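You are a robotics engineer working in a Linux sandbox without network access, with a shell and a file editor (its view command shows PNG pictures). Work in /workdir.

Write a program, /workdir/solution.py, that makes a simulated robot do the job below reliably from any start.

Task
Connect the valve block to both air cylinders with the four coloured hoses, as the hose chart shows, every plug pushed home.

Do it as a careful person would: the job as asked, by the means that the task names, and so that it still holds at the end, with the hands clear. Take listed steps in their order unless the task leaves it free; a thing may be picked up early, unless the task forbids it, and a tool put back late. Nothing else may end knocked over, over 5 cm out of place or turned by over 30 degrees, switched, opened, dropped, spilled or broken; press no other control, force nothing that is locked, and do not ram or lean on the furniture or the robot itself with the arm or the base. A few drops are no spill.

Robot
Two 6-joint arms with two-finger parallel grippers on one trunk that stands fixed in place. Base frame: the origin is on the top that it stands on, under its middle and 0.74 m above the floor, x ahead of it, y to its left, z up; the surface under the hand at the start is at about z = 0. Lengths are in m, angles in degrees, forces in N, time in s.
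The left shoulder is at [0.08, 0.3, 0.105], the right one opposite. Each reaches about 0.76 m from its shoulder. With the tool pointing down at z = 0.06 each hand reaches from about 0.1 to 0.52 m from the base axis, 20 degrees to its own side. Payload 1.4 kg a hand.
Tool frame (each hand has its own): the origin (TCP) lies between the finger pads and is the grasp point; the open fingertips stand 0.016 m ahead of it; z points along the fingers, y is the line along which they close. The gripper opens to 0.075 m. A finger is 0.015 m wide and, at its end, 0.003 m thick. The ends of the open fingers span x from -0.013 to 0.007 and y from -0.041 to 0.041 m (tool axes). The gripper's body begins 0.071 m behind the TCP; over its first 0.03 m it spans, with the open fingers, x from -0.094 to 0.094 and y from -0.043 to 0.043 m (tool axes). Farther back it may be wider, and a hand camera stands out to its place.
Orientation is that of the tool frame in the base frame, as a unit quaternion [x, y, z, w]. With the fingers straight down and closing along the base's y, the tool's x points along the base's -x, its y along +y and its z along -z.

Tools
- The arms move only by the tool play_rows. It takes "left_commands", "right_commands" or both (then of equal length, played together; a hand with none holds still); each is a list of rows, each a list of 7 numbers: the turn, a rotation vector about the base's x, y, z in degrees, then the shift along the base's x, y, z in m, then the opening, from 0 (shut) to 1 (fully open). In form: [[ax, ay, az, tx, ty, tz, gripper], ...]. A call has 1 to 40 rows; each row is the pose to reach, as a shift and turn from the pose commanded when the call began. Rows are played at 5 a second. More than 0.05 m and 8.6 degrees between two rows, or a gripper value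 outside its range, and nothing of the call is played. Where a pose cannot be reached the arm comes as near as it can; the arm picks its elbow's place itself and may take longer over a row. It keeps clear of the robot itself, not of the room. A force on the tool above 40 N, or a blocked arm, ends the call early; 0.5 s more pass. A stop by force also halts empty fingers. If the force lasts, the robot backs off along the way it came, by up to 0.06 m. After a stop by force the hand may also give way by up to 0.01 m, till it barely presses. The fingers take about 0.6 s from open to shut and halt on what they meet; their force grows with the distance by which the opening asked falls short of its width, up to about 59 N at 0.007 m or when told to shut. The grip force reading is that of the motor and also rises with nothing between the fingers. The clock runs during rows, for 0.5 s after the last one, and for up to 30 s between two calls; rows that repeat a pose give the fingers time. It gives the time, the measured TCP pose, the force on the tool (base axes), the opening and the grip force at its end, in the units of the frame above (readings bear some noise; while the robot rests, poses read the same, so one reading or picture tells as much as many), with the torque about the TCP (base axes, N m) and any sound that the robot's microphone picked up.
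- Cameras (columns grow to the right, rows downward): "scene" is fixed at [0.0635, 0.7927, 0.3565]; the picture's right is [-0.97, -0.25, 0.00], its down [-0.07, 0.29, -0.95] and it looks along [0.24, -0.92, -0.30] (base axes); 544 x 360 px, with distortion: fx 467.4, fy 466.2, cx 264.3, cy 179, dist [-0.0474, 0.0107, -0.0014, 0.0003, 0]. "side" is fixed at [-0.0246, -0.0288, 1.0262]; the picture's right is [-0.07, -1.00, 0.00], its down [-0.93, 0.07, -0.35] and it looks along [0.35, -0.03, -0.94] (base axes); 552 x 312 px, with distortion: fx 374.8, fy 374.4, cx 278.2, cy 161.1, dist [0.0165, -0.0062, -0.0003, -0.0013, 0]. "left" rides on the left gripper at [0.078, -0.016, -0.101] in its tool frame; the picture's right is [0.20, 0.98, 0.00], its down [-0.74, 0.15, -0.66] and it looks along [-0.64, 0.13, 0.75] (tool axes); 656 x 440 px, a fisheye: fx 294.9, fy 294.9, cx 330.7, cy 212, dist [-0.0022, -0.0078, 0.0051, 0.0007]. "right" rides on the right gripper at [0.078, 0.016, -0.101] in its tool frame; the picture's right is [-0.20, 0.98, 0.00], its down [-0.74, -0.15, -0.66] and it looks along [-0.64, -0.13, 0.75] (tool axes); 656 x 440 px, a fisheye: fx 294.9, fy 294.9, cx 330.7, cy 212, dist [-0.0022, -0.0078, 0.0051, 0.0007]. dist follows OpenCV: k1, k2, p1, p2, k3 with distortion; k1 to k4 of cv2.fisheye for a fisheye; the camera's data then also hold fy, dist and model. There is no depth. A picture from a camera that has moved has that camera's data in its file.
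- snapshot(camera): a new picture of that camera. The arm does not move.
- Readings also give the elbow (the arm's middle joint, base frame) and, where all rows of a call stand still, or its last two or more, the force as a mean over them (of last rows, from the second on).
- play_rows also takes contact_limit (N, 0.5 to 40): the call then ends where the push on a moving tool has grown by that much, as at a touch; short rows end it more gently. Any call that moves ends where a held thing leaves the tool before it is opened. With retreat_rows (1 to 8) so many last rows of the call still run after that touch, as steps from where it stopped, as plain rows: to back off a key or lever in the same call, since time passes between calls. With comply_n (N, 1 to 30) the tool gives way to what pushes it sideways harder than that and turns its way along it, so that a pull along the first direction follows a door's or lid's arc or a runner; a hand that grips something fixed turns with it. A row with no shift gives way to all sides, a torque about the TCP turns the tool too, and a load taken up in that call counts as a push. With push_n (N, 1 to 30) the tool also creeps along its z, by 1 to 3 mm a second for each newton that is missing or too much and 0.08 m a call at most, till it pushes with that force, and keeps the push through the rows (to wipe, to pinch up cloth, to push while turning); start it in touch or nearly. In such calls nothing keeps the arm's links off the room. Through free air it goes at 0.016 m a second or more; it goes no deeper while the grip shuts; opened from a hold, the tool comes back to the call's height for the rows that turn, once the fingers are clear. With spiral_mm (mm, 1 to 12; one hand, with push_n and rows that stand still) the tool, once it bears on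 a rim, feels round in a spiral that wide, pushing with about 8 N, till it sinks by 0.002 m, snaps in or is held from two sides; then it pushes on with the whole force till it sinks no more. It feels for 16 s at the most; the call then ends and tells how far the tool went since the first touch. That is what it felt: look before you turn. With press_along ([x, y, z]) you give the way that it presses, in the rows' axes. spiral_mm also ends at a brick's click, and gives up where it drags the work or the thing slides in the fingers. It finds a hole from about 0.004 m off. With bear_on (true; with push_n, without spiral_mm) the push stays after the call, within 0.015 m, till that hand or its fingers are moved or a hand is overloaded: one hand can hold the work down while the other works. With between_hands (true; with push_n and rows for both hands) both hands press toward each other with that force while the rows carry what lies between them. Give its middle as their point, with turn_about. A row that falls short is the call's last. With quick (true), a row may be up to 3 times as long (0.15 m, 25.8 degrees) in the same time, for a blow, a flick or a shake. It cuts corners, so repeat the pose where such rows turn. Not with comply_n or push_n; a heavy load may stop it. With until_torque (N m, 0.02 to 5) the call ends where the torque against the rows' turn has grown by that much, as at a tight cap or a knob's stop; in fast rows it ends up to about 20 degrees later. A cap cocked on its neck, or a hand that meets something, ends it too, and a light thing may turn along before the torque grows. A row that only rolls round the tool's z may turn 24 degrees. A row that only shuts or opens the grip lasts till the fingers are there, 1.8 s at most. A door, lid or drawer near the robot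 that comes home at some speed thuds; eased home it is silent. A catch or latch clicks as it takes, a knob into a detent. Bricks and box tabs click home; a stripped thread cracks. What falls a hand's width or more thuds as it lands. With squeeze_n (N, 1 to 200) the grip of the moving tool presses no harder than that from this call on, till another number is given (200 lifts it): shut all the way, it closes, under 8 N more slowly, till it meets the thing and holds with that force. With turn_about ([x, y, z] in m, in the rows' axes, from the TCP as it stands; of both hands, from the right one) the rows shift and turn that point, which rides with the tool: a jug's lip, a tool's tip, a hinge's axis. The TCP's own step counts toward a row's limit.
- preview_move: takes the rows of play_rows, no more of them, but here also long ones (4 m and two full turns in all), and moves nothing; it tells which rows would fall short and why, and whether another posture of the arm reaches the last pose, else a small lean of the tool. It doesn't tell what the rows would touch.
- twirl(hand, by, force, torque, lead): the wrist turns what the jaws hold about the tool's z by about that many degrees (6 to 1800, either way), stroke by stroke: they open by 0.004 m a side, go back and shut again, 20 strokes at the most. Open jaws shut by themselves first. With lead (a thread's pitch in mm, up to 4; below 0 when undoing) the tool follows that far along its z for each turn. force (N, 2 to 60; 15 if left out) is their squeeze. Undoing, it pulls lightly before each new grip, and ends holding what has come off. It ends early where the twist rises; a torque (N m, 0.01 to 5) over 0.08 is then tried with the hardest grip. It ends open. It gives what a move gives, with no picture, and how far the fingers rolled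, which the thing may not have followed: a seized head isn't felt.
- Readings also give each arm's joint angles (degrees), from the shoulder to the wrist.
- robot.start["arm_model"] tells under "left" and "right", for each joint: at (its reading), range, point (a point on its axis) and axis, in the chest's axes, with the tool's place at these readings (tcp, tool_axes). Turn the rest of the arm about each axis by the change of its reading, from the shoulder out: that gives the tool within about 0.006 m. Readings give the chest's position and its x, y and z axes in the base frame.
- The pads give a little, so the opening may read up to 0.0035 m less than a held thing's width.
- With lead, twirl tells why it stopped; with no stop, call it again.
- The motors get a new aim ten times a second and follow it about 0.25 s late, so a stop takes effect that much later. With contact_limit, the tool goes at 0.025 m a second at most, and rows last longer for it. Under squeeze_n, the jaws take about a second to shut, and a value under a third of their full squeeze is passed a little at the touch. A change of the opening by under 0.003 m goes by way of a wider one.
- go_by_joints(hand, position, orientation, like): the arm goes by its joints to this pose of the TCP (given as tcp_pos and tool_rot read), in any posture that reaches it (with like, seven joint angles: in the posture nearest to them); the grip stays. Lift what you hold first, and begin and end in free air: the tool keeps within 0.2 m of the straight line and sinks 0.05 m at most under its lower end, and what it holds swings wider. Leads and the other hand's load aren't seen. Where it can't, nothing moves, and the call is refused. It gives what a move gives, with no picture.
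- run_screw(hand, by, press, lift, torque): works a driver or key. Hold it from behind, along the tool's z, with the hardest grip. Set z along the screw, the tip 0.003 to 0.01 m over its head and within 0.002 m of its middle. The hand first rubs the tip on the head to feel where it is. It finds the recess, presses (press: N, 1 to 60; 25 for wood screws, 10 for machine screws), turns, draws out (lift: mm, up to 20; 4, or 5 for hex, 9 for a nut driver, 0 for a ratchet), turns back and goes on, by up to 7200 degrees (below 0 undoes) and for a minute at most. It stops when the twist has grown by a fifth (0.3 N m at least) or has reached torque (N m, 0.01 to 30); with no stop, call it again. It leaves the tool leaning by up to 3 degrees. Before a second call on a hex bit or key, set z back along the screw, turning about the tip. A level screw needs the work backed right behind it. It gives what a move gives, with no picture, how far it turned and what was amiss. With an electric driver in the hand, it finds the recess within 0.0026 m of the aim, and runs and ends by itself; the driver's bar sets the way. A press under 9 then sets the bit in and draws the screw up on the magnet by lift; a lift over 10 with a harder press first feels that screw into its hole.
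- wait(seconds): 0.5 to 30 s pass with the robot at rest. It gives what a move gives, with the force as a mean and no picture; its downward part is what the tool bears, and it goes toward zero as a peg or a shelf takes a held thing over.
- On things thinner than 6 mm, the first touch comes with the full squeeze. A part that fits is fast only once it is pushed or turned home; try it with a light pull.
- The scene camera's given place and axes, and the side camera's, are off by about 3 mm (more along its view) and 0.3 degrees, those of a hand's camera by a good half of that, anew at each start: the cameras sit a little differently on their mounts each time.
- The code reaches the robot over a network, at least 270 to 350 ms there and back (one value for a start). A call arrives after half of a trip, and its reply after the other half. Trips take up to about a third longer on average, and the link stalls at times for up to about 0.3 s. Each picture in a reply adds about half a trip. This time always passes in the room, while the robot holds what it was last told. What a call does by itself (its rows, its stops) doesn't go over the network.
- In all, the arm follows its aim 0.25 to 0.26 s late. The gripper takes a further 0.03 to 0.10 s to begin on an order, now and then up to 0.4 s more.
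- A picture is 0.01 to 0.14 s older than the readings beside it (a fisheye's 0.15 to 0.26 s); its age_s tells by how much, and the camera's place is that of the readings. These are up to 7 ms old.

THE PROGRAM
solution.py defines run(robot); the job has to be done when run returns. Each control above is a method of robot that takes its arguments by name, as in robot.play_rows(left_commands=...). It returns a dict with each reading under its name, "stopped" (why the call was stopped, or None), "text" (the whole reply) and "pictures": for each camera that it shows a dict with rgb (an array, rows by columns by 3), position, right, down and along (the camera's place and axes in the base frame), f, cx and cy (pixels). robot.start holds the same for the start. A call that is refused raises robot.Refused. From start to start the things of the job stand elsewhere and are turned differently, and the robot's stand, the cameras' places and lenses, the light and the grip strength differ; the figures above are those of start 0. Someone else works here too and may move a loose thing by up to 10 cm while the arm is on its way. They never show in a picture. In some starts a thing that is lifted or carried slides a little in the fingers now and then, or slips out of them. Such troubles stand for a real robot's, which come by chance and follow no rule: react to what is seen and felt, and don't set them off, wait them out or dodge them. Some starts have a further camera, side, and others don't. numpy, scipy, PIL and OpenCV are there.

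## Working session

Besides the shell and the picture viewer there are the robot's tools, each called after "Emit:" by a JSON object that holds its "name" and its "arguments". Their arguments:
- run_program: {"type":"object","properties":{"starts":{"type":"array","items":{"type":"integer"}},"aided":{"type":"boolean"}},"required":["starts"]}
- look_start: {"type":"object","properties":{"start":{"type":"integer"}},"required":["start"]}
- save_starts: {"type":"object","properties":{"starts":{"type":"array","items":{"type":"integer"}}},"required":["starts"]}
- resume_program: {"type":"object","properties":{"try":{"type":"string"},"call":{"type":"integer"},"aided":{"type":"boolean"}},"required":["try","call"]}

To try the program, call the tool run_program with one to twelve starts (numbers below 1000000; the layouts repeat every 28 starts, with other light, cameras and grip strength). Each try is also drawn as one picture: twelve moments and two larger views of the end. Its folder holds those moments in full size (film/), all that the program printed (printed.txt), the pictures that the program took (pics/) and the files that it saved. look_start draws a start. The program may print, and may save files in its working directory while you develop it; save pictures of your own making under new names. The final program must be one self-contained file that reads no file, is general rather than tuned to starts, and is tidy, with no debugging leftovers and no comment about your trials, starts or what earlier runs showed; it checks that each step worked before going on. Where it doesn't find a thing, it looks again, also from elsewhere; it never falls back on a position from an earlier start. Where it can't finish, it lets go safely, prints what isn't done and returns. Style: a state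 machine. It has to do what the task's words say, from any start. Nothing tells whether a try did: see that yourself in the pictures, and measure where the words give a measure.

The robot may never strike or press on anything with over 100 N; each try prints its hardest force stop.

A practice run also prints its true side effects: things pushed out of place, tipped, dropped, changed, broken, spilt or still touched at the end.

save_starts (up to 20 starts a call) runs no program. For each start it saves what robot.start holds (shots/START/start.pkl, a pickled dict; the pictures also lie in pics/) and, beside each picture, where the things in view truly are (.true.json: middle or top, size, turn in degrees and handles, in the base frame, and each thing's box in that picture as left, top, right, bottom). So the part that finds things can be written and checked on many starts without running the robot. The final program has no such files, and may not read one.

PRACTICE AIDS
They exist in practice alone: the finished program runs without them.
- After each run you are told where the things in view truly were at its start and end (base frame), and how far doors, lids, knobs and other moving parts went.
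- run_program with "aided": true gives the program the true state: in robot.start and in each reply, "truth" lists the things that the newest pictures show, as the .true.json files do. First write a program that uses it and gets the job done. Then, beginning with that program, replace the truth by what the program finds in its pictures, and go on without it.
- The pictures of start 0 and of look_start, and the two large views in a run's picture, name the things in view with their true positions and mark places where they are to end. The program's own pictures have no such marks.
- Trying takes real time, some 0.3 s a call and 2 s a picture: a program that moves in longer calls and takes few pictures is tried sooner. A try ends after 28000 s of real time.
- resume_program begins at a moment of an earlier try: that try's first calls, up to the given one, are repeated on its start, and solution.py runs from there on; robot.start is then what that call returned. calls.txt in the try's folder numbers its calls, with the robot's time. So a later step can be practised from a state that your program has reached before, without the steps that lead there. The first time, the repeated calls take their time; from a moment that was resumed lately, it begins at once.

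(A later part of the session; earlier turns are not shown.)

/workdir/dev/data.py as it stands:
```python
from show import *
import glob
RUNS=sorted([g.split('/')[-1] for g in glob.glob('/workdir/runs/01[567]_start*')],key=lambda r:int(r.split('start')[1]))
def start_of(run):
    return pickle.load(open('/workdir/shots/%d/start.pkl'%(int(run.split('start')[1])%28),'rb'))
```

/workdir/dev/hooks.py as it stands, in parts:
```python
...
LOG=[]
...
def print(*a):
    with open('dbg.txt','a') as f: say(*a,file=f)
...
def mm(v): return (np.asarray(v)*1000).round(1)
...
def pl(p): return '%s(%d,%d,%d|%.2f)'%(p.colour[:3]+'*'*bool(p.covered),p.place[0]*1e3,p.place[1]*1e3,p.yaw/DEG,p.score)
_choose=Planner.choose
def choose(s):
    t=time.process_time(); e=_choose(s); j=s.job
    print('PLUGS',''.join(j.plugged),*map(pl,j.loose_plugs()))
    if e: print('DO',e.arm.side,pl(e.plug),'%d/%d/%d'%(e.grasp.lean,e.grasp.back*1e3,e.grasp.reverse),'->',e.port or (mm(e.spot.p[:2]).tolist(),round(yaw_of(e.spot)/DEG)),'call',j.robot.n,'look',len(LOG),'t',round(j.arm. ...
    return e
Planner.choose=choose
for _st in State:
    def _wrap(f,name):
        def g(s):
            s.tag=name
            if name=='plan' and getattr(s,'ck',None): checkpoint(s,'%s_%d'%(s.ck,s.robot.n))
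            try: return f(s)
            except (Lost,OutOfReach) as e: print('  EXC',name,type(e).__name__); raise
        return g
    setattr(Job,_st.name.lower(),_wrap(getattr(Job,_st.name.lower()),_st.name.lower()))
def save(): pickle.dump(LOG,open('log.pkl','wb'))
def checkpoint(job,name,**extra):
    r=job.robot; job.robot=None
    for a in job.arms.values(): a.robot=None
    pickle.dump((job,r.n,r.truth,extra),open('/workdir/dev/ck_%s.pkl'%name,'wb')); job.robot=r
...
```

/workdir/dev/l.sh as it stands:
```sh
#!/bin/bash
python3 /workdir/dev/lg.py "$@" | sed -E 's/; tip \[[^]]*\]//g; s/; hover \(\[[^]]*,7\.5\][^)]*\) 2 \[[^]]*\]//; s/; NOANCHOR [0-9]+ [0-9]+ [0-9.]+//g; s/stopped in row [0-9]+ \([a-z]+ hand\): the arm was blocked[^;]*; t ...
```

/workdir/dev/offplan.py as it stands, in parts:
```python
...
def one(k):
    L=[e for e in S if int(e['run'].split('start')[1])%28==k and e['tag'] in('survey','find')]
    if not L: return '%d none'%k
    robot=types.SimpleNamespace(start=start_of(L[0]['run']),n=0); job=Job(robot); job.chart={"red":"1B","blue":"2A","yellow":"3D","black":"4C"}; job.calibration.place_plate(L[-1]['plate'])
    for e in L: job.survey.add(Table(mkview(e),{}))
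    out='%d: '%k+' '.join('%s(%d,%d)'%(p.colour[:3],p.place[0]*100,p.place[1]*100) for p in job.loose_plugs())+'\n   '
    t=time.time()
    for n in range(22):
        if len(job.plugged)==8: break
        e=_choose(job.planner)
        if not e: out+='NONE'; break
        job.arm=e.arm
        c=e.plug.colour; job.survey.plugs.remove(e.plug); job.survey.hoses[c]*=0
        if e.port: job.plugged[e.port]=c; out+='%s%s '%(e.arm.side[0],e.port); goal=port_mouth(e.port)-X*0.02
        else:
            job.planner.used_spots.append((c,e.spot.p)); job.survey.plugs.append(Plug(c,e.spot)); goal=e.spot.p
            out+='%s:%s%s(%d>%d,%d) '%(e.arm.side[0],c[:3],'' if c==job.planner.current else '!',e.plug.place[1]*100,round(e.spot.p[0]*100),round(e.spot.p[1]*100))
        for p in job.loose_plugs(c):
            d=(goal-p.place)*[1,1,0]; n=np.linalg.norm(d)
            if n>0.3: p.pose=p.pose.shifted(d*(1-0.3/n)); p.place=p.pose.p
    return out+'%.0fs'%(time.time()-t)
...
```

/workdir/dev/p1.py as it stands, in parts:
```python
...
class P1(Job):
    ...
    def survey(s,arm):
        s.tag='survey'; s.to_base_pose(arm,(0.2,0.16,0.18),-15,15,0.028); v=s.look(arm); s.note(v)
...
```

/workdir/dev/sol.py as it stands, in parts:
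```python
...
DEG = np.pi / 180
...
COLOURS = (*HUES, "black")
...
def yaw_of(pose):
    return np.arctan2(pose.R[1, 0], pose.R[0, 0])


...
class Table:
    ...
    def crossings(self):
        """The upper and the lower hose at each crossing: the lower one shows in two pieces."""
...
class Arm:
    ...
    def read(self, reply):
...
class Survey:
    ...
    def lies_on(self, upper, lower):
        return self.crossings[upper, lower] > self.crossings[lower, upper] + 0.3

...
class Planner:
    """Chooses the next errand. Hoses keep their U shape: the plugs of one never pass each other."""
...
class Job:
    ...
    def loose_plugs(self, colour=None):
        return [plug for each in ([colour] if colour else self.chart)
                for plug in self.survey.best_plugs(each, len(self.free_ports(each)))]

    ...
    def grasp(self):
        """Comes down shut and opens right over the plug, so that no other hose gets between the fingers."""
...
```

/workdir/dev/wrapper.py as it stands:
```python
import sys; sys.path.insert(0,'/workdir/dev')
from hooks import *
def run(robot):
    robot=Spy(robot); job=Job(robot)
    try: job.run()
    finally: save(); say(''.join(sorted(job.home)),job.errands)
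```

```bash
cd /workdir/dev; python3 - <<'EOF'
s=open('hooks.py').read()
s=s.replace("""Planner.choose=choose
""","""Planner.choose=choose
_tugging=Planner.tugging
def tugging(s):
    t=time.process_time(); e=_tugging(s); j=s.job
    if e: print('DO TUG',e.arm.side,pl(e.plug),'z%d'%(e.plug.place[2]*1e3),'%d'%e.grasp.lean,'->',(mm(e.spot.p[:2]).tolist(),round(yaw_of(e.spot)/DEG)),'call',j.robot.n,'look',len(LOG),'t',round(j.arm.reply['t']),'cpu',round(time.process_time()-t,1))
    else: print('DO TUG none',s.current)
    return e
Planner.tugging=tugging
_options=Planner.options
def options(s,order):
    o=_options(s,order); s.last_costs=getattr(s,'last_costs',{}); s.last_costs[order[0]]=sorted(round(float(c),1) for c,e in o if e)
    return o
Planner.options=options
""")
s=s.replace("""    t=time.process_time(); e=_choose(s); j=s.job
    print('PLUGS',''.join(j.plugged),*map(pl,j.loose_plugs()))
""","""    s.last_costs={}; t=time.process_time(); e=_choose(s); j=s.job
    print('PLUGS',''.join(j.plugged),*map(pl,j.loose_plugs()),{k:round(v,1) for k,v in s.survey.crossings.items() if v>0.2},s.last_costs)
""")
open('hooks.py','w').write(s)
s=open('offplan.py').read()
s=s.replace("e=_choose(job.planner)\n","job.planner.last_costs={}; e=_choose(job.planner)\n")
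s=s.replace("if not e: out+='NONE'; break","if not e: out+='NONE %s %s'%(job.planner.current,job.planner.last_costs); break\n        out+='[%.1f]'%job.planner.last_costs[job.planner.current][0]")
s=s.replace("job.survey.hoses[c]*=0","job.survey.hoses[c]*=0\n        for lo in COLOURS: job.survey.crossings[c,lo]*=0.4")
s=s.replace("+'\\n   '","+str({a[:3]+'>'+b[:3] for a in COLOURS for b in COLOURS if job.survey.lies_on(a,b)})+'\\n   '")
s=s.replace("Pool(4)","Pool(2)")
open('offplan.py','w').write(s)
EOF
time python3 offplan.py $(seq 0 27)
```

```text
0: red(-17,-14) red(-15,-22) blu(-6,8) blu(-8,1) yel(-13,25) yel(-16,18) bla(-5,-2) bla(-5,-10)set()
   [0.2]r4 [0.3]rC [0.2]r2 [0.2]lA [3.0]r:red(-14>-14,6) [1.5]r:red(-22>-14,1) [0.2]rB [0.2]r1 [2.7]l:yel(18>-14,-3) [1.7]l:yel(25>-16,2) [0.2]rD [0.2]r3 15s
1: red(-15,-15) red(-12,-22) blu(-15,0) blu(-14,-8) yel(-13,23) yel(-12,15) bla(-5,4) bla(-6,-3){'blu>bla'}
   [1.0]r:bla!(4>-16,4) [1.0]l:yel!(15>-17,18) [1.9]l:blu(0>-11,19) [0.2]l2 [0.2]lA [0.9]r:red!(-15>-12,-18) [0.2]rC [0.2]r4 [2.5]r:red(-18>-14,6) [1.8]r:red(-22>-14,1) [0.2]lB [0.2]l1 [1.8]l:yel(18>-14,-6) [1.8]l:yel(23>-14,-1) [0.2]rD [0.2]r3 31s
2: red(-17,-17) red(-12,-23) blu(-9,13) blu(-8,5) yel(-4,30) yel(-4,22) bla(-10,-2) bla(-11,-10)set()
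   [0.2]r4 [0.3]rC [1.1]l:yel!(22>-11,25) [0.2]l2 [0.2]lA [2.6]l:yel(25>-11,2) [2.5]l:yel(30>-11,7) [0.9]rD [0.2]r3 [2.9]r:red(-17>-14,5) [1.5]r:red(-23>-14,0) [0.2]lB [0.2]l1 18s
3: red(-10,-20) red(-6,-27) blu(-10,11) blu(-11,2) yel(-12,26) yel(-14,19) bla(-5,3) bla(-6,-5){'bla>blu'}
   [0.2]rC [0.2]r4 [0.2]r2 [0.2]lA [2.8]r:red(-20>-12,1) [1.5]r:red(-27>-14,-4) [0.2]lB [0.2]l1 [3.0]l:yel(19>-14,-2) [1.8]l:yel(26>-14,3) [0.2]rD [0.2]r3 14s
4: red(-13,-8) red(-12,-16) blu(-6,14) blu(-7,6) yel(-17,14) bla(-9,-1) bla(-7,-8){'yel>blu', 'red>bla'}
   [0.9]l:bla!(-8>-17,-14) [0.7]l:red!(-8>-17,-6) [0.7]l:red!(-16>-15,-21) [0.4]l3 NONE yellow {'yellow': []}16s
5: red(-16,-15) red(-20,-22) blu(-10,9) blu(-10,1) yel(-5,24) yel(-8,17) bla(-11,-4) bla(-9,-11){'red>bla'}
   [1.2]l:yel!(24>-13,23) [1.6]l:yel!(17>-18,16) [0.7]lA [0.7]l2 [3.1]l:red(-15>-15,6) [2.3]r:red(-22>-19,1) [0.2]lB [3.6]l:red(1>-11,5) [0.2]l1 [0.2]l4 [0.2]rC [1.8]l:yel(16>-14,-6) [0.4]l3 [0.2]rD 17s
6: red(-7,-17) red(-6,-25) blu(-8,10) blu(-8,3) yel(-5,15) yel(-7,7) bla(-5,-4) bla(-8,-12){'blu>yel'}
   [1.1]r:red!(-17>-14,-17) [0.3]rC [0.4]r4 [0.9]r:yel!(7>-13,0) [1.1]l:yel!(15>-17,18) [0.2]l2 [0.2]lA [0.8]r:red!(-25>-11,-25) [0.8]r:red!(-17>-18,-16) [2.4]l:yel(18>-12,5) [0.2]rD [0.2]r3 [2.8]r:red(-16>-12,4) [1.4]r:red(-25>-14,-1) [0.2]lB [0.2]l1 27s
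7: red(-6,-21) red(-5,-29) blu(-10,11) blu(-10,3) yel(-10,26) yel(-11,18) bla(-7,-2) bla(-10,-9)set()
   [0.4]rC [0.5]r4 [1.0]l:yel!(18>-16,20) [0.2]l2 [0.2]lA [0.9]r:red!(-21>-12,-24) [2.7]l:yel(20>-14,-2) [1.7]l:yel(26>-14,3) [0.2]rD [0.2]r3 [2.6]r:red(-24>-11,-1) [1.5]r:red(-29>-14,-6) [0.2]lB [0.2]l1 25s
8: red(-19,-6) red(-21,-16) blu(-7,9) blu(-9,1) yel(-18,14) yel(-16,6) bla(-12,-2) bla(-14,-10){'yel>blu'}
   [0.4]rC [0.4]r4 [1.8]r:yel(6>-14,-14) [0.5]r3 [0.2]rD [0.2]r2 [0.2]lA [2.2]l:red(-6>-15,12) [0.2]l1 [0.2]lB 10s
9: red(-4,-20) red(-9,-26) blu(-13,13) blu(-11,5) yel(-9,27) yel(-9,19) bla(-8,0) bla(-8,-7)set()
   [0.2]rC [0.2]r4 [1.1]l:yel!(19>-17,18) [0.2]l2 [0.2]lA [2.7]r:red(-20>-12,2) [1.5]r:red(-26>-14,-3) [0.2]lB [0.2]l1 [2.9]l:yel(18>-14,-1) [1.5]l:yel(27>-14,4) [0.2]rD [0.2]r3 19s
10: red(-10,-22) red(-6,-29) blu(-5,10) yel(-15,14) bla(-12,5) bla(-14,-2){'yel>blu'}
   [0.4]lC [0.3]l4 [1.1]l:red!(-22>-15,-22) [0.1]l3 NONE yellow {'yellow': []}4s
11: red(-6,-8) red(-5,-15) blu(-11,9) blu(-11,1) yel(-5,27) yel(-7,19) bla(-4,4) bla(-4,-3){'blu>bla'}
   [1.4]l:yel!(19>-16,20) [1.5]l:bla!(4>-20,15) [0.2]l2 [0.2]lA [0.8]lB [0.2]r1 [2.2]rC [0.2]r4 [2.8]l:yel(20>-12,-1) [1.7]l:yel(27>-14,4) [0.2]rD [0.2]r3 17s
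12: red(-7,-21) red(-9,-28) blu(-10,8) blu(-5,2) yel(-17,21) yel(-12,15) bla(-6,-3) bla(-10,-10){'bla>blu'}
   [0.3]rC [0.3]l4 [0.9]l:red!(-21>-13,-23) [1.6]l:yel(15>-14,-7) [0.2]l2 [0.2]lA [2.9]l:yel(21>-14,-2) [0.2]l3 [0.2]rD [2.6]r:red(-23>-11,0) [1.5]r:red(-28>-14,-5) [0.2]lB [0.2]l1 22s
13: red(-7,-18) red(-8,-26) blu(-8,13) blu(-6,6) yel(-8,30) yel(-4,23) bla(-7,-4) bla(-5,-12)set()
   [0.2]r4 [0.2]rC [1.1]l:yel!(23>-11,25) [0.2]l2 [0.2]lA [1.0]r:red!(-18>-15,-21) [2.6]l:yel(25>-14,2) [2.7]l:yel(30>-11,6) [0.5]rD [0.2]r3 [2.5]r:red(-21>-14,2) [1.5]r:red(-26>-14,-3) [0.2]lB [0.2]l1 23s
14: red(-16,-17) red(-14,-25) blu(-12,10) blu(-15,2) yel(-12,23) yel(-14,15) bla(-7,-2) bla(-5,-10)set()
   [0.2]r4 [0.2]rC [0.9]r:yel!(15>-18,18) [0.2]r2 [0.2]lA [1.7]r:yel(18>-14,-6) [1.5]l:yel(23>-14,-1) [0.2]rD [0.2]r3 [3.0]r:red(-17>-14,3) [1.5]r:red(-25>-14,-2) [0.2]rB [0.2]r1 22s
15: red(-15,-6) red(-13,-13) blu(-11,9) blu(-9,1) yel(-9,22) yel(-11,15) bla(-5,-2) bla(-4,-10){'red>bla'}
   [1.6]l:yel!(15>-18,16) [3.3]l:yel!(22>-18,19) [0.5]lA [0.6]l2 [1.1]lB [1.2]r1 [0.1]r4 [0.1]rC [1.4]l:yel(16>-17,-10) [0.2]l3 [0.2]rD 14s
16: red(-5,-16) red(-5,-24) blu(-7,0) blu(-7,-7) yel(-7,30) yel(-5,23) bla(-10,-3) bla(-12,-11){'bla>blu'}
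   [1.3]r:red!(-16>-11,-20) [1.3]r:blu!(-7>-15,-17) [0.2]rC [0.2]r4 [1.0]l:yel!(23>-11,25) [2.4]r:blu(-17>-14,-4) [0.2]lA [0.2]l2 [2.6]r:red(-20>-14,3) [1.5]r:red(-24>-14,-2) [0.2]lB [0.2]l1 [2.6]l:yel(25>-14,3) [3.1]l:yel(30>-11,7) [0.9]rD [0.2]r3 26s
17: red(-18,-8) red(-13,-14) blu(-12,13) blu(-11,5) yel(-5,30) yel(-7,22) bla(-8,-5) bla(-5,-13){'red>bla'}
   [1.5]l:yel!(22>-11,25) [0.5]lA [0.6]l2 [1.8]lB [0.3]l1 [0.2]lC [0.2]l4 [2.6]l:yel(25>-12,2) [2.5]l:yel(30>-11,7) [0.9]rD [0.2]l3 15s
18: red(-10,-19) red(-12,-26) blu(-6,16) blu(-6,8) yel(-6,30) yel(-8,22) bla(-8,-1) bla(-6,-9)set()
   [0.2]rC [0.3]r4 [1.0]l:yel!(22>-13,23) [0.1]lA [0.2]l2 [2.7]r:red(-19>-14,2) [1.7]r:red(-26>-14,-3) [0.2]lB [0.2]l1 [2.8]l:yel(23>-12,2) [2.4]l:yel(30>-11,7) [0.9]rD [0.2]r3 16s
19: red(-3,-19) red(-4,-27) blu(-8,8) blu(-9,0) yel(-8,29) yel(-11,21) bla(-14,-5) bla(-10,-13)set()
   [0.3]rC [0.3]r4 [1.3]l:yel!(21>-17,20) [0.2]lA [0.2]l2 [1.1]r:red!(-19>-14,-22) [3.0]l:yel(20>-14,1) [1.9]l:yel(29>-11,5) [0.2]rD [0.2]r3 [2.6]r:red(-22>-11,1) [1.5]r:red(-27>-14,-4) [0.2]lB [0.2]l1 24s
20: red(-7,-19) red(-4,-26) blu(-10,10) blu(-8,2) yel(-16,23) yel(-13,15) bla(-6,-4) bla(-4,-12)set()
   [0.2]r4 [0.2]rC [1.0]l:yel!(15>-18,16) [0.2]lA [0.2]l2 [2.8]r:red(-19>-12,1) [1.5]r:red(-26>-14,-4) [0.2]lB [0.2]l1 [2.0]l:yel(16>-15,-6) [0.3]l3 [0.2]rD 17s
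21: red(-19,-6) red(-19,-13) blu(-17,0) blu(-13,-7) yel(-11,25) yel(-13,18) bla(-7,0) bla(-6,-6){'blu>bla', 'red>bla'}
   [0.6]r:bla!(0>-11,-2) [1.1]l:yel!(18>-18,16) [1.3]lA [0.2]l2 [1.8]lB [0.2]l1 [0.2]rC [0.2]r4 [2.9]l:yel(16>-14,-3) [1.7]l:yel(25>-14,2) [0.2]rD [0.2]r3 25s
22: red(-7,-22) red(-5,-30) blu(-4,0) blu(-8,-7) yel(-11,28) yel(-14,20) bla(-8,-2) bla(-8,-11){'blu>bla'}
   [1.4]lA [0.4]l2 [0.2]rC [0.2]r4 [0.8]r:red!(-22>-11,-25) [2.7]l:yel(20>-13,-1) [1.7]l:yel(28>-14,4) [0.2]rD [0.2]r3 [2.6]r:red(-25>-14,-3) [1.5]r:red(-30>-14,-8) [0.2]rB [0.2]r1 24s
23: red(-13,-15) red(-11,-23) blu(-14,12) blu(-10,6) yel(-6,24) yel(-6,16) bla(-6,-2) bla(-7,-9){'blu>bla'}
   [1.1]l:yel!(24>-14,22) [1.7]l:yel!(16>-18,17) [0.6]l2 [0.7]lA [1.3]r:red!(-15>-20,-15) [0.2]rC [0.2]r4 [1.5]l:yel(17>-14,-7) [0.2]l3 [0.2]rD [2.8]r:red(-15>-14,5) [1.5]r:red(-23>-14,0) [0.2]lB [0.2]l1 24s
24: red(-12,-17) red(-15,-24) blu(-6,0) blu(-6,-7) yel(-11,24) yel(-14,16) bla(-12,8) bla(-12,0){'blu>bla'}
   [0.7]r:bla!(8>-17,6) [0.9]l:yel!(16>-18,16) [0.7]lA [0.1]l2 [0.2]rC [0.2]r4 [2.7]r:red(-17>-14,4) [1.5]r:red(-24>-14,-1) [0.2]lB [0.2]l1 [2.3]l:yel(16>-13,-6) [1.6]l:yel(23>-14,-1) [0.2]rD [0.2]r3 23s
25: red(-4,-7) red(-8,-14) blu(-15,0) blu(-14,-7) yel(-16,22) yel(-12,14) bla(-4,4) bla(-6,-2){'blu>bla', 'bla>red', 'blu>red'}
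   [1.0]r:bla!(4>-17,6) [1.0]l:yel!(14>-18,16) [1.6]lA [0.2]l2 [0.8]r:red!(-14>-11,-18) [0.8]r:red!(-7>-12,-2) [0.2]rC [0.2]r4 [2.0]lB [0.2]l1 [1.7]l:yel(16>-15,-7) [0.2]l3 [0.2]rD 32s
26: red(-14,-18) red(-10,-25) blu(-12,1) blu(-15,-6) yel(-10,26) yel(-11,18) bla(-9,-4) bla(-13,-11){'blu>bla'}
   [1.6]l:yel!(18>-16,20) [1.4]lA [0.4]l2 [0.2]l4 [0.3]rC [1.0]r:red!(-18>-18,-17) [2.6]l:yel(20>-12,-3) [1.7]l:yel(26>-14,2) [0.2]rD [0.2]r3 [2.8]r:red(-17>-14,3) [1.5]r:red(-25>-14,-2) [0.2]lB [0.2]l1 33s
27: red(-10,-20) red(-7,-27) blu(-14,11) blu(-13,3) yel(-10,25) yel(-13,17) bla(-7,-2) bla(-8,-10)set()
   [0.2]rC [0.3]r4 [1.0]l:yel!(17>-17,20) [0.2]l2 [0.2]lA [2.7]r:red(-20>-14,1) [1.5]r:red(-27>-14,-4) [0.2]lB [0.2]l1 [2.3]l:yel(20>-12,-6) [1.6]l:yel(23>-14,-1) [0.2]rD [0.2]r3 16s
real	6m25.279s
user	11m53.307s
sys	0m5.175s
```

```bash
cd /workdir; cp -r src bak/src_036; cp dev/wrapper.py solution.py
```

```text
(no output)
```

Emit:
{"name": "run_program", "arguments": {"starts": [2022,2026,21,4,8,25,16,1], "aided": true}}

```text
start 2022: the program ran to its end; ended at 961 s after 417 calls; force stops 0; side effects: none; picture: runs/037_start2022/film.png
truly, at the start (base frame, m): yellow air hose middle [0.243, 0.146, 0.003]; yellow hose plug middle [0.357, 0.159, 0.008], turned -104.0 degrees; yellow hose plug middle [0.333, 0.082, 0.008], turned -102.0 degrees; blue air hose middle [0.219, 0.08, 0.004]; blue hose plug middle [0.325, 0.119, 0.007], turned -90.0 degrees; blue hose plug middle [0.325, 0.039, 0.007], turned -90.0 degrees; black air hose middle [0.242, -0.035, 0.003]; black hose plug middle [0.354, -0.04, 0.008], turned -113.0 degrees; black hose plug middle [0.323, -0.113, 0.008], turned -113.0 degrees; red air hose middle [0.233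, -0.225, 0.003]; red hose plug middle [0.327, -0.163, 0.008], turned -77.0 degrees; red hose plug middle [0.345, -0.241, 0.008], turned -77.0 degrees; small yellow cylinder middle [0.31, 0.385, 0.035], turned -83.0 degrees; small yellow cylinder middle [0.385, 0.475, 0.035], turned -88.0 degrees; small yellow cylinder middle [0.215, 0.385, 0.035], turned -96.0 degrees; small yellow cylinder middle [0.29, 0.475, 0.035], turned -93.0 degrees
truly, at the end (base frame, m): yellow air hose middle [0.306, -0.108, 0.019]; yellow hose plug middle [0.398, -0.008, 0.036], turned -90.0 degrees; yellow hose plug middle [0.398, -0.215, 0.036], turned -90.0 degrees; blue air hose middle [0.306, 0.132, 0.018]; blue hose plug middle [0.398, 0.235, 0.036], turned -90.0 degrees; blue hose plug middle [0.398, 0.028, 0.036], turned -90.0 degrees; black air hose middle [0.296, -0.094, 0.016]; black hose plug middle [0.398, -0.044, 0.036], turned -91.0 degrees; black hose plug middle [0.398, -0.135, 0.036], turned -90.0 degrees; red air hose middle [0.295, 0.112, 0.018]; red hose plug middle [0.398, 0.155, 0.036], turned -90.0 degrees; red hose plug middle [0.398, 0.064, 0.036], turned -90.0 degrees; small yellow cylinder middle [0.215, 0.385, 0.035], turned -96.0 degrees; small yellow cylinder middle [0.31, 0.385, 0.035], turned -83.0 degrees; small yellow cylinder middle [0.29, 0.475, 0.035], turned -93.0 degrees; small yellow cylinder middle [0.385, 0.475, 0.035], turned -88.0 degrees
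1234ABCD 14

start 2026: the program ran to its end; ended at 1026 s after 429 calls; force stops 0; side effects: none; picture: runs/037_start2026/film.png
truly, at the start (base frame, m): yellow air hose middle [0.349, 0.287, 0.004]; yellow hose plug middle [0.462, 0.283, 0.008], turned -113.0 degrees; yellow hose plug middle [0.431, 0.209, 0.008], turned -112.0 degrees; blue air hose middle [0.432, 0.21, 0.003]; blue hose plug middle [0.534, 0.163, 0.008], turned -136.0 degrees; blue hose plug middle [0.477, 0.107, 0.008], turned -136.0 degrees; black air hose middle [0.299, 0.19, 0.003]; black hose plug middle [0.389, 0.122, 0.008], turned -148.0 degrees; black hose plug middle [0.321, 0.08, 0.008], turned -148.0 degrees; red air hose middle [0.091, -0.105, 0.003]; red hose plug middle [0.201, -0.082, 0.008], turned -99.0 degrees; red hose plug middle [0.188, -0.161, 0.008], turned -99.0 degrees; small yellow cylinder middle [0.566, 0.403, 0.035], turned -141.0 degrees; small yellow cylinder middle [0.633, 0.336, 0.035], turned -128.0 degrees; hose chart middle [0.548, -0.116, 0.133], turned -135.0 degrees; small yellow cylinder middle [0.615, 0.481, 0.035], turned -131.0 degrees
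truly, at the end (base frame, m): yellow air hose middle [0.279, -0.012, 0.023]; yellow hose plug middle [0.417, -0.004, 0.036], turned -135.0 degrees; yellow hose plug middle [0.271, -0.151, 0.036], turned -135.0 degrees; blue air hose middle [0.451, 0.159, 0.021]; blue hose plug middle [0.442, 0.022, 0.036], turned 45.0 degrees; blue hose plug middle [0.589, 0.168, 0.036], turned 45.0 degrees; black air hose middle [0.286, 0.011, 0.017]; black hose plug middle [0.392, -0.03, 0.036], turned -135.0 degrees; black hose plug middle [0.327, -0.094, 0.036], turned -135.0 degrees; red air hose middle [0.428, 0.153, 0.02]; red hose plug middle [0.532, 0.111, 0.036], turned -135.0 degrees; red hose plug middle [0.468, 0.047, 0.036], turned -135.0 degrees; small yellow cylinder middle [0.566, 0.403, 0.035], turned -141.0 degrees; hose chart middle [0.548, -0.116, 0.133], turned -135.0 degrees; small yellow cylinder middle [0.633, 0.336, 0.035], turned -128.0 degrees; small yellow cylinder middle [0.615, 0.481, 0.035], turned -131.0 degrees
1234ABCD 12

start 21: the program ran to its end; ended at 1203 s after 483 calls; force stops 0; side effects: none; picture: runs/037_start21/film.png
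truly, at the start (base frame, m): yellow air hose middle [0.184, 0.259, 0.003]; yellow hose plug middle [0.297, 0.266, 0.008], turned -107.0 degrees; yellow hose plug middle [0.273, 0.19, 0.008], turned -107.0 degrees; blue air hose middle [0.162, -0.069, 0.004]; blue hose plug middle [0.237, 0.011, 0.007], turned -64.0 degrees; blue hose plug middle [0.278, -0.061, 0.007], turned -70.0 degrees; black air hose middle [0.239, -0.041, 0.005]; black hose plug middle [0.336, 0.021, 0.008], turned -81.0 degrees; black hose plug middle [0.349, -0.058, 0.008], turned -81.0 degrees; red air hose middle [0.113, -0.093, 0.003]; red hose plug middle [0.217, -0.052, 0.008], turned -86.0 degrees; red hose plug middle [0.219, -0.128, 0.008], turned -88.0 degrees; small yellow cylinder middle [0.31, 0.385, 0.035], turned -83.0 degrees; small yellow cylinder middle [0.385, 0.475, 0.035], turned -88.0 degrees; small yellow cylinder middle [0.215, 0.385, 0.035], turned -96.0 degrees; small yellow cylinder middle [0.29, 0.475, 0.035], turned -93.0 degrees
truly, at the end (base frame, m): yellow air hose middle [0.306, -0.112, 0.022]; yellow hose plug middle [0.398, -0.008, 0.036], turned -90.0 degrees; yellow hose plug middle [0.398, -0.215, 0.036], turned -91.0 degrees; blue air hose middle [0.306, 0.131, 0.021]; blue hose plug middle [0.398, 0.235, 0.036], turned -89.0 degrees; blue hose plug middle [0.398, 0.028, 0.036], turned -90.0 degrees; black air hose middle [0.307, -0.089, 0.021]; black hose plug middle [0.398, -0.135, 0.036], turned -90.0 degrees; black hose plug middle [0.398, -0.044, 0.036], turned -90.0 degrees; red air hose middle [0.295, 0.107, 0.018]; red hose plug middle [0.398, 0.155, 0.036], turned -90.0 degrees; red hose plug middle [0.398, 0.064, 0.036], turned -90.0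 degrees; small yellow cylinder middle [0.215, 0.385, 0.035], turned -96.0 degrees; small yellow cylinder middle [0.31, 0.385, 0.035], turned -83.0 degrees; small yellow cylinder middle [0.195, 0.475, 0.035], turned -86.0 degrees; small yellow cylinder middle [0.29, 0.475, 0.035], turned -93.0 degrees
1234ABCD 17

start 4: the program ran to its end; ended at 768 s after 343 calls; force stops 0; side effects: none; picture: runs/037_start4/film.png
truly, at the start (base frame, m): yellow air hose middle [0.345, 0.31, 0.004]; yellow hose plug middle [0.457, 0.293, 0.008], turned -120.0 degrees; yellow hose plug middle [0.417, 0.223, 0.008], turned -120.0 degrees; blue air hose middle [0.397, 0.204, 0.003]; blue hose plug middle [0.491, 0.142, 0.008], turned -144.0 degrees; blue hose plug middle [0.426, 0.095, 0.008], turned -144.0 degrees; black air hose middle [0.252, 0.079, 0.003]; black hose plug middle [0.364, 0.062, 0.008], turned -120.0 degrees; black hose plug middle [0.324, -0.008, 0.008], turned -120.0 degrees; red air hose middle [0.167, 0.058, 0.005]; red hose plug middle [0.277, 0.034, 0.007], turned -122.0 degrees; red hose plug middle [0.234, -0.032, 0.007], turned -123.0 degrees; small yellow cylinder middle [0.566, 0.403, 0.035], turned -141.0 degrees; small yellow cylinder middle [0.633, 0.336, 0.035], turned -128.0 degrees; small yellow cylinder middle [0.615, 0.481, 0.035], turned -131.0 degrees; small yellow cylinder middle [0.682, 0.414, 0.035], turned -138.0 degrees
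truly, at the end (base frame, m): yellow air hose middle [0.279, -0.011, 0.023]; yellow hose plug middle [0.417, -0.004, 0.036], turned -135.0 degrees; yellow hose plug middle [0.271, -0.151, 0.036], turned -135.0 degrees; blue air hose middle [0.451, 0.16, 0.018]; blue hose plug middle [0.589, 0.168, 0.036], turned -135.0 degrees; blue hose plug middle [0.443, 0.021, 0.036], turned -135.0 degrees; black air hose middle [0.286, 0.011, 0.017]; black hose plug middle [0.392, -0.03, 0.036], turned -135.0 degrees; black hose plug middle [0.327, -0.094, 0.036], turned -135.0 degrees; red air hose middle [0.428, 0.153, 0.018]; red hose plug middle [0.532, 0.111, 0.036], turned -135.0 degrees; red hose plug middle [0.468, 0.047, 0.036], turned -135.0 degrees; small yellow cylinder middle [0.566, 0.403, 0.035], turned -141.0 degrees; small yellow cylinder middle [0.633, 0.336, 0.035], turned -128.0 degrees; small yellow cylinder middle [0.615, 0.481, 0.035], turned -131.0 degrees
1234ABCD 11

start 8: the program ran to its end; ended at 1075 s after 435 calls; force stops 0; side effects: none; picture: runs/037_start8/film.png
truly, at the start (base frame, m): yellow air hose middle [0.137, 0.09, 0.003]; yellow hose plug middle [0.229, 0.156, 0.008], turned -76.0 degrees; yellow hose plug middle [0.249, 0.079, 0.008], turned -75.0 degrees; blue air hose middle [0.226, 0.098, 0.003]; blue hose plug middle [0.338, 0.101, 0.008], turned -109.0 degrees; blue hose plug middle [0.312, 0.025, 0.008], turned -109.0 degrees; black air hose middle [0.171, -0.031, 0.003]; black hose plug middle [0.282, -0.016, 0.008], turned -104.0 degrees; black hose plug middle [0.266, -0.094, 0.008], turned -100.0 degrees; red air hose middle [0.1, -0.095, 0.005]; red hose plug middle [0.215, -0.054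, 0.007], turned -88.0 degrees; red hose plug middle [0.193, -0.153, 0.007], turned -95.0 degrees; small yellow cylinder middle [0.31, 0.385, 0.035], turned -83.0 degrees; small yellow cylinder middle [0.385, 0.475, 0.035], turned -88.0 degrees; small yellow cylinder middle [0.215, 0.385, 0.035], turned -96.0 degrees; small yellow cylinder middle [0.29, 0.475, 0.035], turned -93.0 degrees
truly, at the end (base frame, m): yellow air hose middle [0.305, -0.11, 0.023]; yellow hose plug middle [0.397, -0.008, 0.036], turned -88.0 degrees; yellow hose plug middle [0.398, -0.215, 0.036], turned -91.0 degrees; blue air hose middle [0.306, 0.133, 0.018]; blue hose plug middle [0.398, 0.235, 0.036], turned -90.0 degrees; blue hose plug middle [0.398, 0.028, 0.036], turned -90.0 degrees; black air hose middle [0.295, -0.083, 0.02]; black hose plug middle [0.398, -0.044, 0.036], turned -90.0 degrees; black hose plug middle [0.398, -0.135, 0.036], turned -89.0 degrees; red air hose middle [0.297, 0.096, 0.019]; red hose plug middle [0.398, 0.155, 0.036], turned -91.0 degrees; red hose plug middle [0.398, 0.064, 0.036], turned -90.0 degrees; small yellow cylinder middle [0.215, 0.385, 0.035], turned -96.0 degrees; small yellow cylinder middle [0.31, 0.385, 0.035], turned -83.0 degrees; small yellow cylinder middle [0.195, 0.475, 0.035], turned -86.0 degrees; small yellow cylinder middle [0.29, 0.475, 0.035], turned -93.0 degrees
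1234ABCD 12

start 25: the program ran to its end; ended at 1335 s after 552 calls; force stops 0; side effects: none; picture: runs/037_start25/film.png
truly, at the start (base frame, m): yellow air hose middle [0.169, 0.151, 0.003]; yellow hose plug middle [0.247, 0.233, 0.008], turned -65.0 degrees; yellow hose plug middle [0.281, 0.161, 0.008], turned -65.0 degrees; blue air hose middle [0.155, -0.038, 0.004]; blue hose plug middle [0.253, 0.018, 0.008], turned -81.0 degrees; blue hose plug middle [0.265, -0.061, 0.008], turned -82.0 degrees; black air hose middle [0.25, 0.041, 0.003]; black hose plug middle [0.362, 0.059, 0.008], turned -102.0 degrees; black hose plug middle [0.345, -0.019, 0.008], turned -102.0 degrees; red air hose middle [0.252, -0.053, 0.003]; red hose plug middle [0.364, -0.066, 0.008], turned -117.0 degrees; red hose plug middle [0.327, -0.137, 0.008], turned -117.0 degrees; small yellow cylinder middle [0.31, 0.385, 0.035], turned -83.0 degrees; small yellow cylinder middle [0.385, 0.475, 0.035], turned -88.0 degrees; small yellow cylinder middle [0.215, 0.385, 0.035], turned -96.0 degrees; small yellow cylinder middle [0.29, 0.475, 0.035], turned -93.0 degrees
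truly, at the end (base frame, m): yellow air hose middle [0.307, -0.107, 0.018]; yellow hose plug middle [0.397, -0.008, 0.036], turned -90.0 degrees; yellow hose plug middle [0.398, -0.215, 0.036], turned -91.0 degrees; blue air hose middle [0.307, 0.134, 0.018]; blue hose plug middle [0.397, 0.235, 0.036], turned -89.0 degrees; blue hose plug middle [0.398, 0.028, 0.036], turned -90.0 degrees; black air hose middle [0.294, -0.086, 0.019]; black hose plug middle [0.395, -0.044, 0.036], turned -90.0 degrees; black hose plug middle [0.398, -0.135, 0.036], turned -90.0 degrees; red air hose middle [0.295, 0.109, 0.018]; red hose plug middle [0.398, 0.155, 0.036], turned -90.0 degrees; red hose plug middle [0.398, 0.064, 0.036], turned -90.0 degrees; small yellow cylinder middle [0.215, 0.385, 0.035], turned -96.0 degrees; small yellow cylinder middle [0.31, 0.385, 0.035], turned -83.0 degrees; small yellow cylinder middle [0.195, 0.475, 0.035], turned -86.0 degrees; small yellow cylinder middle [0.29, 0.475, 0.035], turned -93.0 degrees
1234ABCD 19

start 16: the program ran to its end; ended at 1852 s after 769 calls; force stops 0; side effects: none; picture: runs/037_start16/film.png
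truly, at the start (base frame, m): yellow air hose middle [0.245, 0.204, 0.003]; yellow hose plug middle [0.336, 0.27, 0.008], turned -75.0 degrees; yellow hose plug middle [0.357, 0.192, 0.008], turned -75.0 degrees; blue air hose middle [0.23, -0.063, 0.003]; blue hose plug middle [0.34, -0.037, 0.008], turned -97.0 degrees; blue hose plug middle [0.33, -0.116, 0.008], turned -97.0 degrees; black air hose middle [0.19, -0.107, 0.004]; black hose plug middle [0.299, -0.079, 0.007], turned -97.0 degrees; black hose plug middle [0.291, -0.159, 0.007], turned -96.0 degrees; red air hose middle [0.249, -0.246, 0.003]; red hose plug middle [0.354, -0.205, 0.008], turned -90.0 degrees; red hose plug middle [0.355, -0.285, 0.008], turned -90.0 degrees; small yellow cylinder middle [0.31, 0.335, 0.035], turned -83.0 degrees; small yellow cylinder middle [0.385, 0.425, 0.035], turned -88.0 degrees; small yellow cylinder middle [0.29, 0.425, 0.035], turned -93.0 degrees; small yellow cylinder middle [0.215, 0.335, 0.035], turned -96.0 degrees
truly, at the end (base frame, m): yellow air hose middle [0.305, -0.159, 0.026]; yellow hose plug middle [0.398, -0.058, 0.036], turned -90.0 degrees; yellow hose plug middle [0.397, -0.265, 0.036], turned -90.0 degrees; blue air hose middle [0.311, 0.068, 0.018]; blue hose plug middle [0.398, 0.185, 0.036], turned -89.0 degrees; blue hose plug middle [0.397, -0.022, 0.036], turned -90.0 degrees; black air hose middle [0.33, -0.082, 0.025]; black hose plug middle [0.398, -0.094, 0.036], turned -91.0 degrees; black hose plug middle [0.397, -0.185, 0.036], turned -90.0 degrees; red air hose middle [0.298, 0.048, 0.017]; red hose plug middle [0.398, 0.105, 0.036], turned -90.0 degrees; red hose plug middle [0.397, 0.014, 0.036], turned -90.0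 degrees; small yellow cylinder middle [0.215, 0.335, 0.035], turned -96.0 degrees; small yellow cylinder middle [0.195, 0.425, 0.035], turned -86.0 degrees; small yellow cylinder middle [0.31, 0.335, 0.035], turned -83.0 degrees; small yellow cylinder middle [0.29, 0.425, 0.035], turned -93.0 degrees
1234ABCD 24

start 1: the program ran to its end; ended at 1087 s after 467 calls; force stops 0; side effects: none; picture: runs/037_start1/film.png
truly, at the start (base frame, m): yellow air hose middle [0.175, 0.202, 0.003]; yellow hose plug middle [0.279, 0.245, 0.008], turned -88.0 degrees; yellow hose plug middle [0.281, 0.165, 0.008], turned -88.0 degrees; blue air hose middle [0.156, -0.039, 0.003]; blue hose plug middle [0.261, 0.004, 0.008], turned -89.0 degrees; blue hose plug middle [0.262, -0.079, 0.008], turned -90.0 degrees; black air hose middle [0.246, 0.036, 0.003]; black hose plug middle [0.357, 0.057, 0.008], turned -100.0 degrees; black hose plug middle [0.343, -0.022, 0.008], turned -100.0 degrees; red air hose middle [0.17, -0.218, 0.003]; red hose plug middle [0.254, -0.142, 0.008], turned -69.0 degrees; red hose plug middle [0.283, -0.217, 0.008], turned -69.0 degrees; small yellow cylinder middle [0.31, 0.385, 0.035], turned -83.0 degrees; small yellow cylinder middle [0.385, 0.475, 0.035], turned -88.0 degrees; small yellow cylinder middle [0.215, 0.385, 0.035], turned -96.0 degrees; small yellow cylinder middle [0.29, 0.475, 0.035], turned -93.0 degrees
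truly, at the end (base frame, m): yellow air hose middle [0.305, -0.11, 0.023]; yellow hose plug middle [0.398, -0.008, 0.036], turned -90.0 degrees; yellow hose plug middle [0.398, -0.215, 0.036], turned -90.0 degrees; blue air hose middle [0.307, 0.132, 0.018]; blue hose plug middle [0.398, 0.235, 0.036], turned -90.0 degrees; blue hose plug middle [0.398, 0.028, 0.036], turned -90.0 degrees; black air hose middle [0.294, -0.083, 0.018]; black hose plug middle [0.396, -0.044, 0.036], turned -90.0 degrees; black hose plug middle [0.397, -0.135, 0.036], turned -90.0 degrees; red air hose middle [0.295, 0.11, 0.018]; red hose plug middle [0.398, 0.155, 0.036], turned -90.0 degrees; red hose plug middle [0.398, 0.064, 0.036], turned -90.0 degrees; small yellow cylinder middle [0.215, 0.385, 0.035], turned -96.0 degrees; small yellow cylinder middle [0.31, 0.385, 0.035], turned -83.0 degrees; small yellow cylinder middle [0.195, 0.475, 0.035], turned -86.0 degrees; small yellow cylinder middle [0.29, 0.475, 0.035], turned -93.0 degrees
1234ABCD 16
```

```bash
cd /workdir/dev; W=330 bash l.sh 037_start25 037_start1 037_start16; grep -n "port 4\|push\|pull\|rock" ../runs/037_start25/dbg.txt | head -60
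```

```text
== 037_start25
start
left yel(-129,147,25|0.92) 22/6/0 -> ([-180,160],0) L5
right bla(-46,51,-9|0.81) 22/6/0 -> ([-190,40],0) L11
right bla(-129,85,2|0.91) 22/6/0 -> ([-220,70],0) L17
left blu(-162,4,20|0.95) 22/6/0 -> A L23; down [0.8,-1.1,4.2]; first fit 0.46 [-0.6,-0.2,15.9] 0.6; held 0.50 [0.8,0.1,0.1,-0.3,2.3,-0.1]; held 0.59 [4.6,0.8,0.6,0.4,-1.3,-0.9]
left bla(-154,131,32|0.75) 22/6/0 -> ([-230,120],0) L33; down [2.2,-0.7,1.1]
left blu(-265,38,-102|0.97) 10/42/0 -> ([-110,10],0) L39; down [0.6,-1.0,2.8]; grip 1.6
left blu(-117,3,-21|0.87) 22/6/0 -> 2 L45; first fit 0.57 [1.6,0.5,11.1] -3.5
left bla(-147,46,4|0.69) 22/6/0 -> ([-150,-60],0) L53
left red(-44,-74,-33|0.75) 22/6/0 -> B L59; free fit 0.73 0.84 [-0.9,-0.3,-0.1,-0.1,-0.3,2.8]
left red(-91,-112,-56|0.74) 22/6/0 -> 1 L70
left yel(-192,173,16|0.98) 22/6/0 -> ([-170,-70],0) L79
right yel(-201,163,50|1.00) 22/6/0 -> 3 L85; down [1.5,0.6,2.3]
right yel(-147,-111,-57|1.00) 6/6/0 -> ([-140,-230],0) L96
right yel(-139,-221,-53|0.97) 22/6/0 -> D L102
right bla(-117,67,22|0.69) 22/6/0 -> ([-130,-140],0) L110; down [1.1,2.6,2.1]
right bla(-218,101,60|0.87) 22/6/0 -> 4 L116; down [-0.7,-0.4,2.3]; slipped 0.2; EXC lift Lost
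right bla(-132,-138,-21|0.96) 22/6/0 -> C L122; down [2.2,-0.9,0.1]; free fit 0.76 0.87 [1.5,-0.2,-0.2,-0.1,0.3,-4.9]; first fit 0.87 [4.2,-0.2,6.0] 3.2; bad hold True
right bla(-187,-154,-14|1.00) 22/6/0 -> C L129
right bla(-205,43,80|0.86) 22/6/0 -> 4 L139; down [-0.9,0.9,2.1]; push 14 18.5 False; push 18 20.9 False; ## 531 1273.4 stopped in row 4 (right hand): the arm was blocked (hand on s; slipped 13.6; EXC push_home Lost; RESYNC True [-0.1 -0.3 0.3 -1.5 1.9 -0. ]
== 037_start1
start
right bla(-52,46,-11|0.88) 22/6/0 -> ([-170,40],0) L5
right bla(-119,58,-11|0.96) 22/6/0 -> ([-180,80],0) L11
left yel(-127,157,4|0.88) 22/6/0 -> ([-170,180],0) L17
left blu(-153,-8,9|0.98) 22/6/0 -> ([-110,190],0) L23; down [-0.1,-0.4,3.8]
left blu(-155,-48,-58|0.91) 22/6/0 -> 2 L29
left blu(-108,189,46|0.85) 22/6/0 -> A L38
right bla(-83,-14,2|0.90) 22/6/0 -> C L46; first fit 0.88 [4.5,-0.2,9.4] -0.4
right red(-154,-154,20|0.96) 22/6/0 -> ([-120,-180],0) L56
right bla(-157,98,57|0.83) 22/6/0 -> 4 L62
right red(-122,-179,-3|0.97) 22/6/0 -> ([-140,50],0) L71
left red(-154,-166,-50|1.00) 22/6/0 -> ([-140,0],0) L77
left red(-140,51,1|0.89) 22/6/0 -> B L83
left red(-131,0,-48|0.87) 22/6/0 -> 1 L93
left yel*(-172,172,-6|0.99) 10/42/0 -> ([-130,-60],0) L101; hover ([-167.7,171.0,7.5] -7.95 0.94) 1 [0.0,0.0,0.0]; down [1.6,-0.5,2.3]; grip 1.1
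right yel(-176,153,54|1.00) 22/6/0 -> 3 L107
right yel(-143,-92,-49|0.99) 22/6/0 -> D L118
== 037_start16
start
right red(-53,-165,-1|0.84) 22/6/0 -> ([-110,-190],0) L5
right blu(-82,-74,-8|0.94) 22/6/0 -> ([-170,-160],0) L11
right bla(-118,-118,-6|0.85) 22/6/0 -> C L17
right bla(-107,-30,10|0.86) 22/6/0 -> 4 L35; down [1.0,-1.1,3.2]
left yel(-55,231,15|0.96) 22/6/0 -> ([-110,250],0) L43
left blu(-69,0,20|0.99) 22/6/0 -> A L49; EXC hover OutOfReach
right blu(-79,-14,42|0.97) 10/-8/0 -> ([-140,80],0) L52
right blu(-39,-190,-32|0.91) 22/6/0 -> 2 L66; first fit 0.75 [1.0,0.1,9.7] -4.1
left blu(-134,91,16|0.93) 22/6/0 -> A L85
right red(-58,-224,-4|0.69) 10/42/0 -> ([-110,40],0) L94; grip 1.7
left red(-109,45,24|0.92) 22/6/0 -> B L100; down [0.2,0.4,3.4]; push 14 10.0 False; rock 9.9 False; pull -24.2; push 14 10.1 False; rock 10.1 False; pull -24.7; push 14 10.4 False; rock 10.4 False; pull -24.6
left red(-149,141,21|1.00) 22/6/0 -> B L114
left red(-130,-63,-40|0.65) 22/6/0 -> 1 L125; first fit 0.80 [7.3,0.4,9.3] 0.4; held back [-4.3,-41.1,1.7]; EXC align Lost
left red(-64,2,-24|0.75) 22/6/0 -> 1 L131; EXC hover OutOfReach
TUG left red(-165,61,-40|0.87) z8 10 -> ([-230,110],-40) L143; hover ([-166.0,62.0,8.6] -40.00 0.86) 1 [0.0,0.0,0.0]; grip 2.0
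left red(-155,79,-41|0.78) 22/6/0 -> 1 L150; free fit 0.41 0.70 [12.4,2.0,1.7,0.5,-1.4,-9.6]; colour 0.34; first fit 0.70 [-5.0,0.3,10.4] -16.3; EXC grasp Lost
left red(-152,78,-50|0.73) 17/6/0 -> 1 L156; first fit 0.40 [-10.4,1.5,14.4] -1.7; held 0.66 [13.4,2.1,1.9,0.3,-2.6,0.4]; held 0.62 [9.1,1.4,1.3,0.3,-1.7,-0.1]; held 0.67 [-8.7,-1.4,-1.2,-0.3,1.7,0.2]; push 14 15.4 False; rock 15.5 False; push 18 16.5 False; push 22 18.7 False; pull -21.0
left red(-154,18,-54|0.71) 22/6/0 -> 1 L170; free fit 0.33 0.54 [13.4,1.9,2.0,0.8,-1.8,-9.1]; colour 0.19; first fit 0.54 [-6.1,0.6,11.5] -16.4; EXC grasp Lost
left red(-153,18,-53|0.70) 17/6/0 -> 1 L176; free fit 0.25 0.39 [13.2,1.9,1.9,-0.1,2.7,-0.4]; first fit 0.39 [-12.8,0.0,12.6] -15.2; held 0.54 [1.0,0.1,0.2,0.1,-0.0,-0.5]; push 14 16.1 False; push 18 21.9 True
left yel(-112,251,-2|0.96) 22/6/0 -> ([-130,60],0) L185
left yel(-117,263,32|0.99) 22/6/0 -> ([-200,140],0) L191
right yel(-128,59,-9|1.00) 22/6/0 -> ([-170,-140],0) L197; down [2.3,0.8,0.3]
right yel(-208,85,55|0.99) 22/6/0 -> 3 L203
right yel(-170,-151,-69|1.00) 17/6/0 -> D L213
57:   push 14 17.4mm True
58:   pull 10.6mm
102:   push 14 20.2mm True
103:   pull 12.1mm
137:   push 14 18.3mm True
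138:   pull 11.0mm
162:   push 14 17.1mm True
163:   pull 9.4mm
196:   push 14 20.5mm True
197:   pull 12.5mm
230:   push 14 16.7mm True
231:   pull 8.8mm
294:   push 14 18.4mm True
295:   pull 10.5mm
327:   push 14 18.5mm False
328:   push 18 20.9mm False
331:  EXC push_home Lost
334:   port 4 0.87 13.6mm
```

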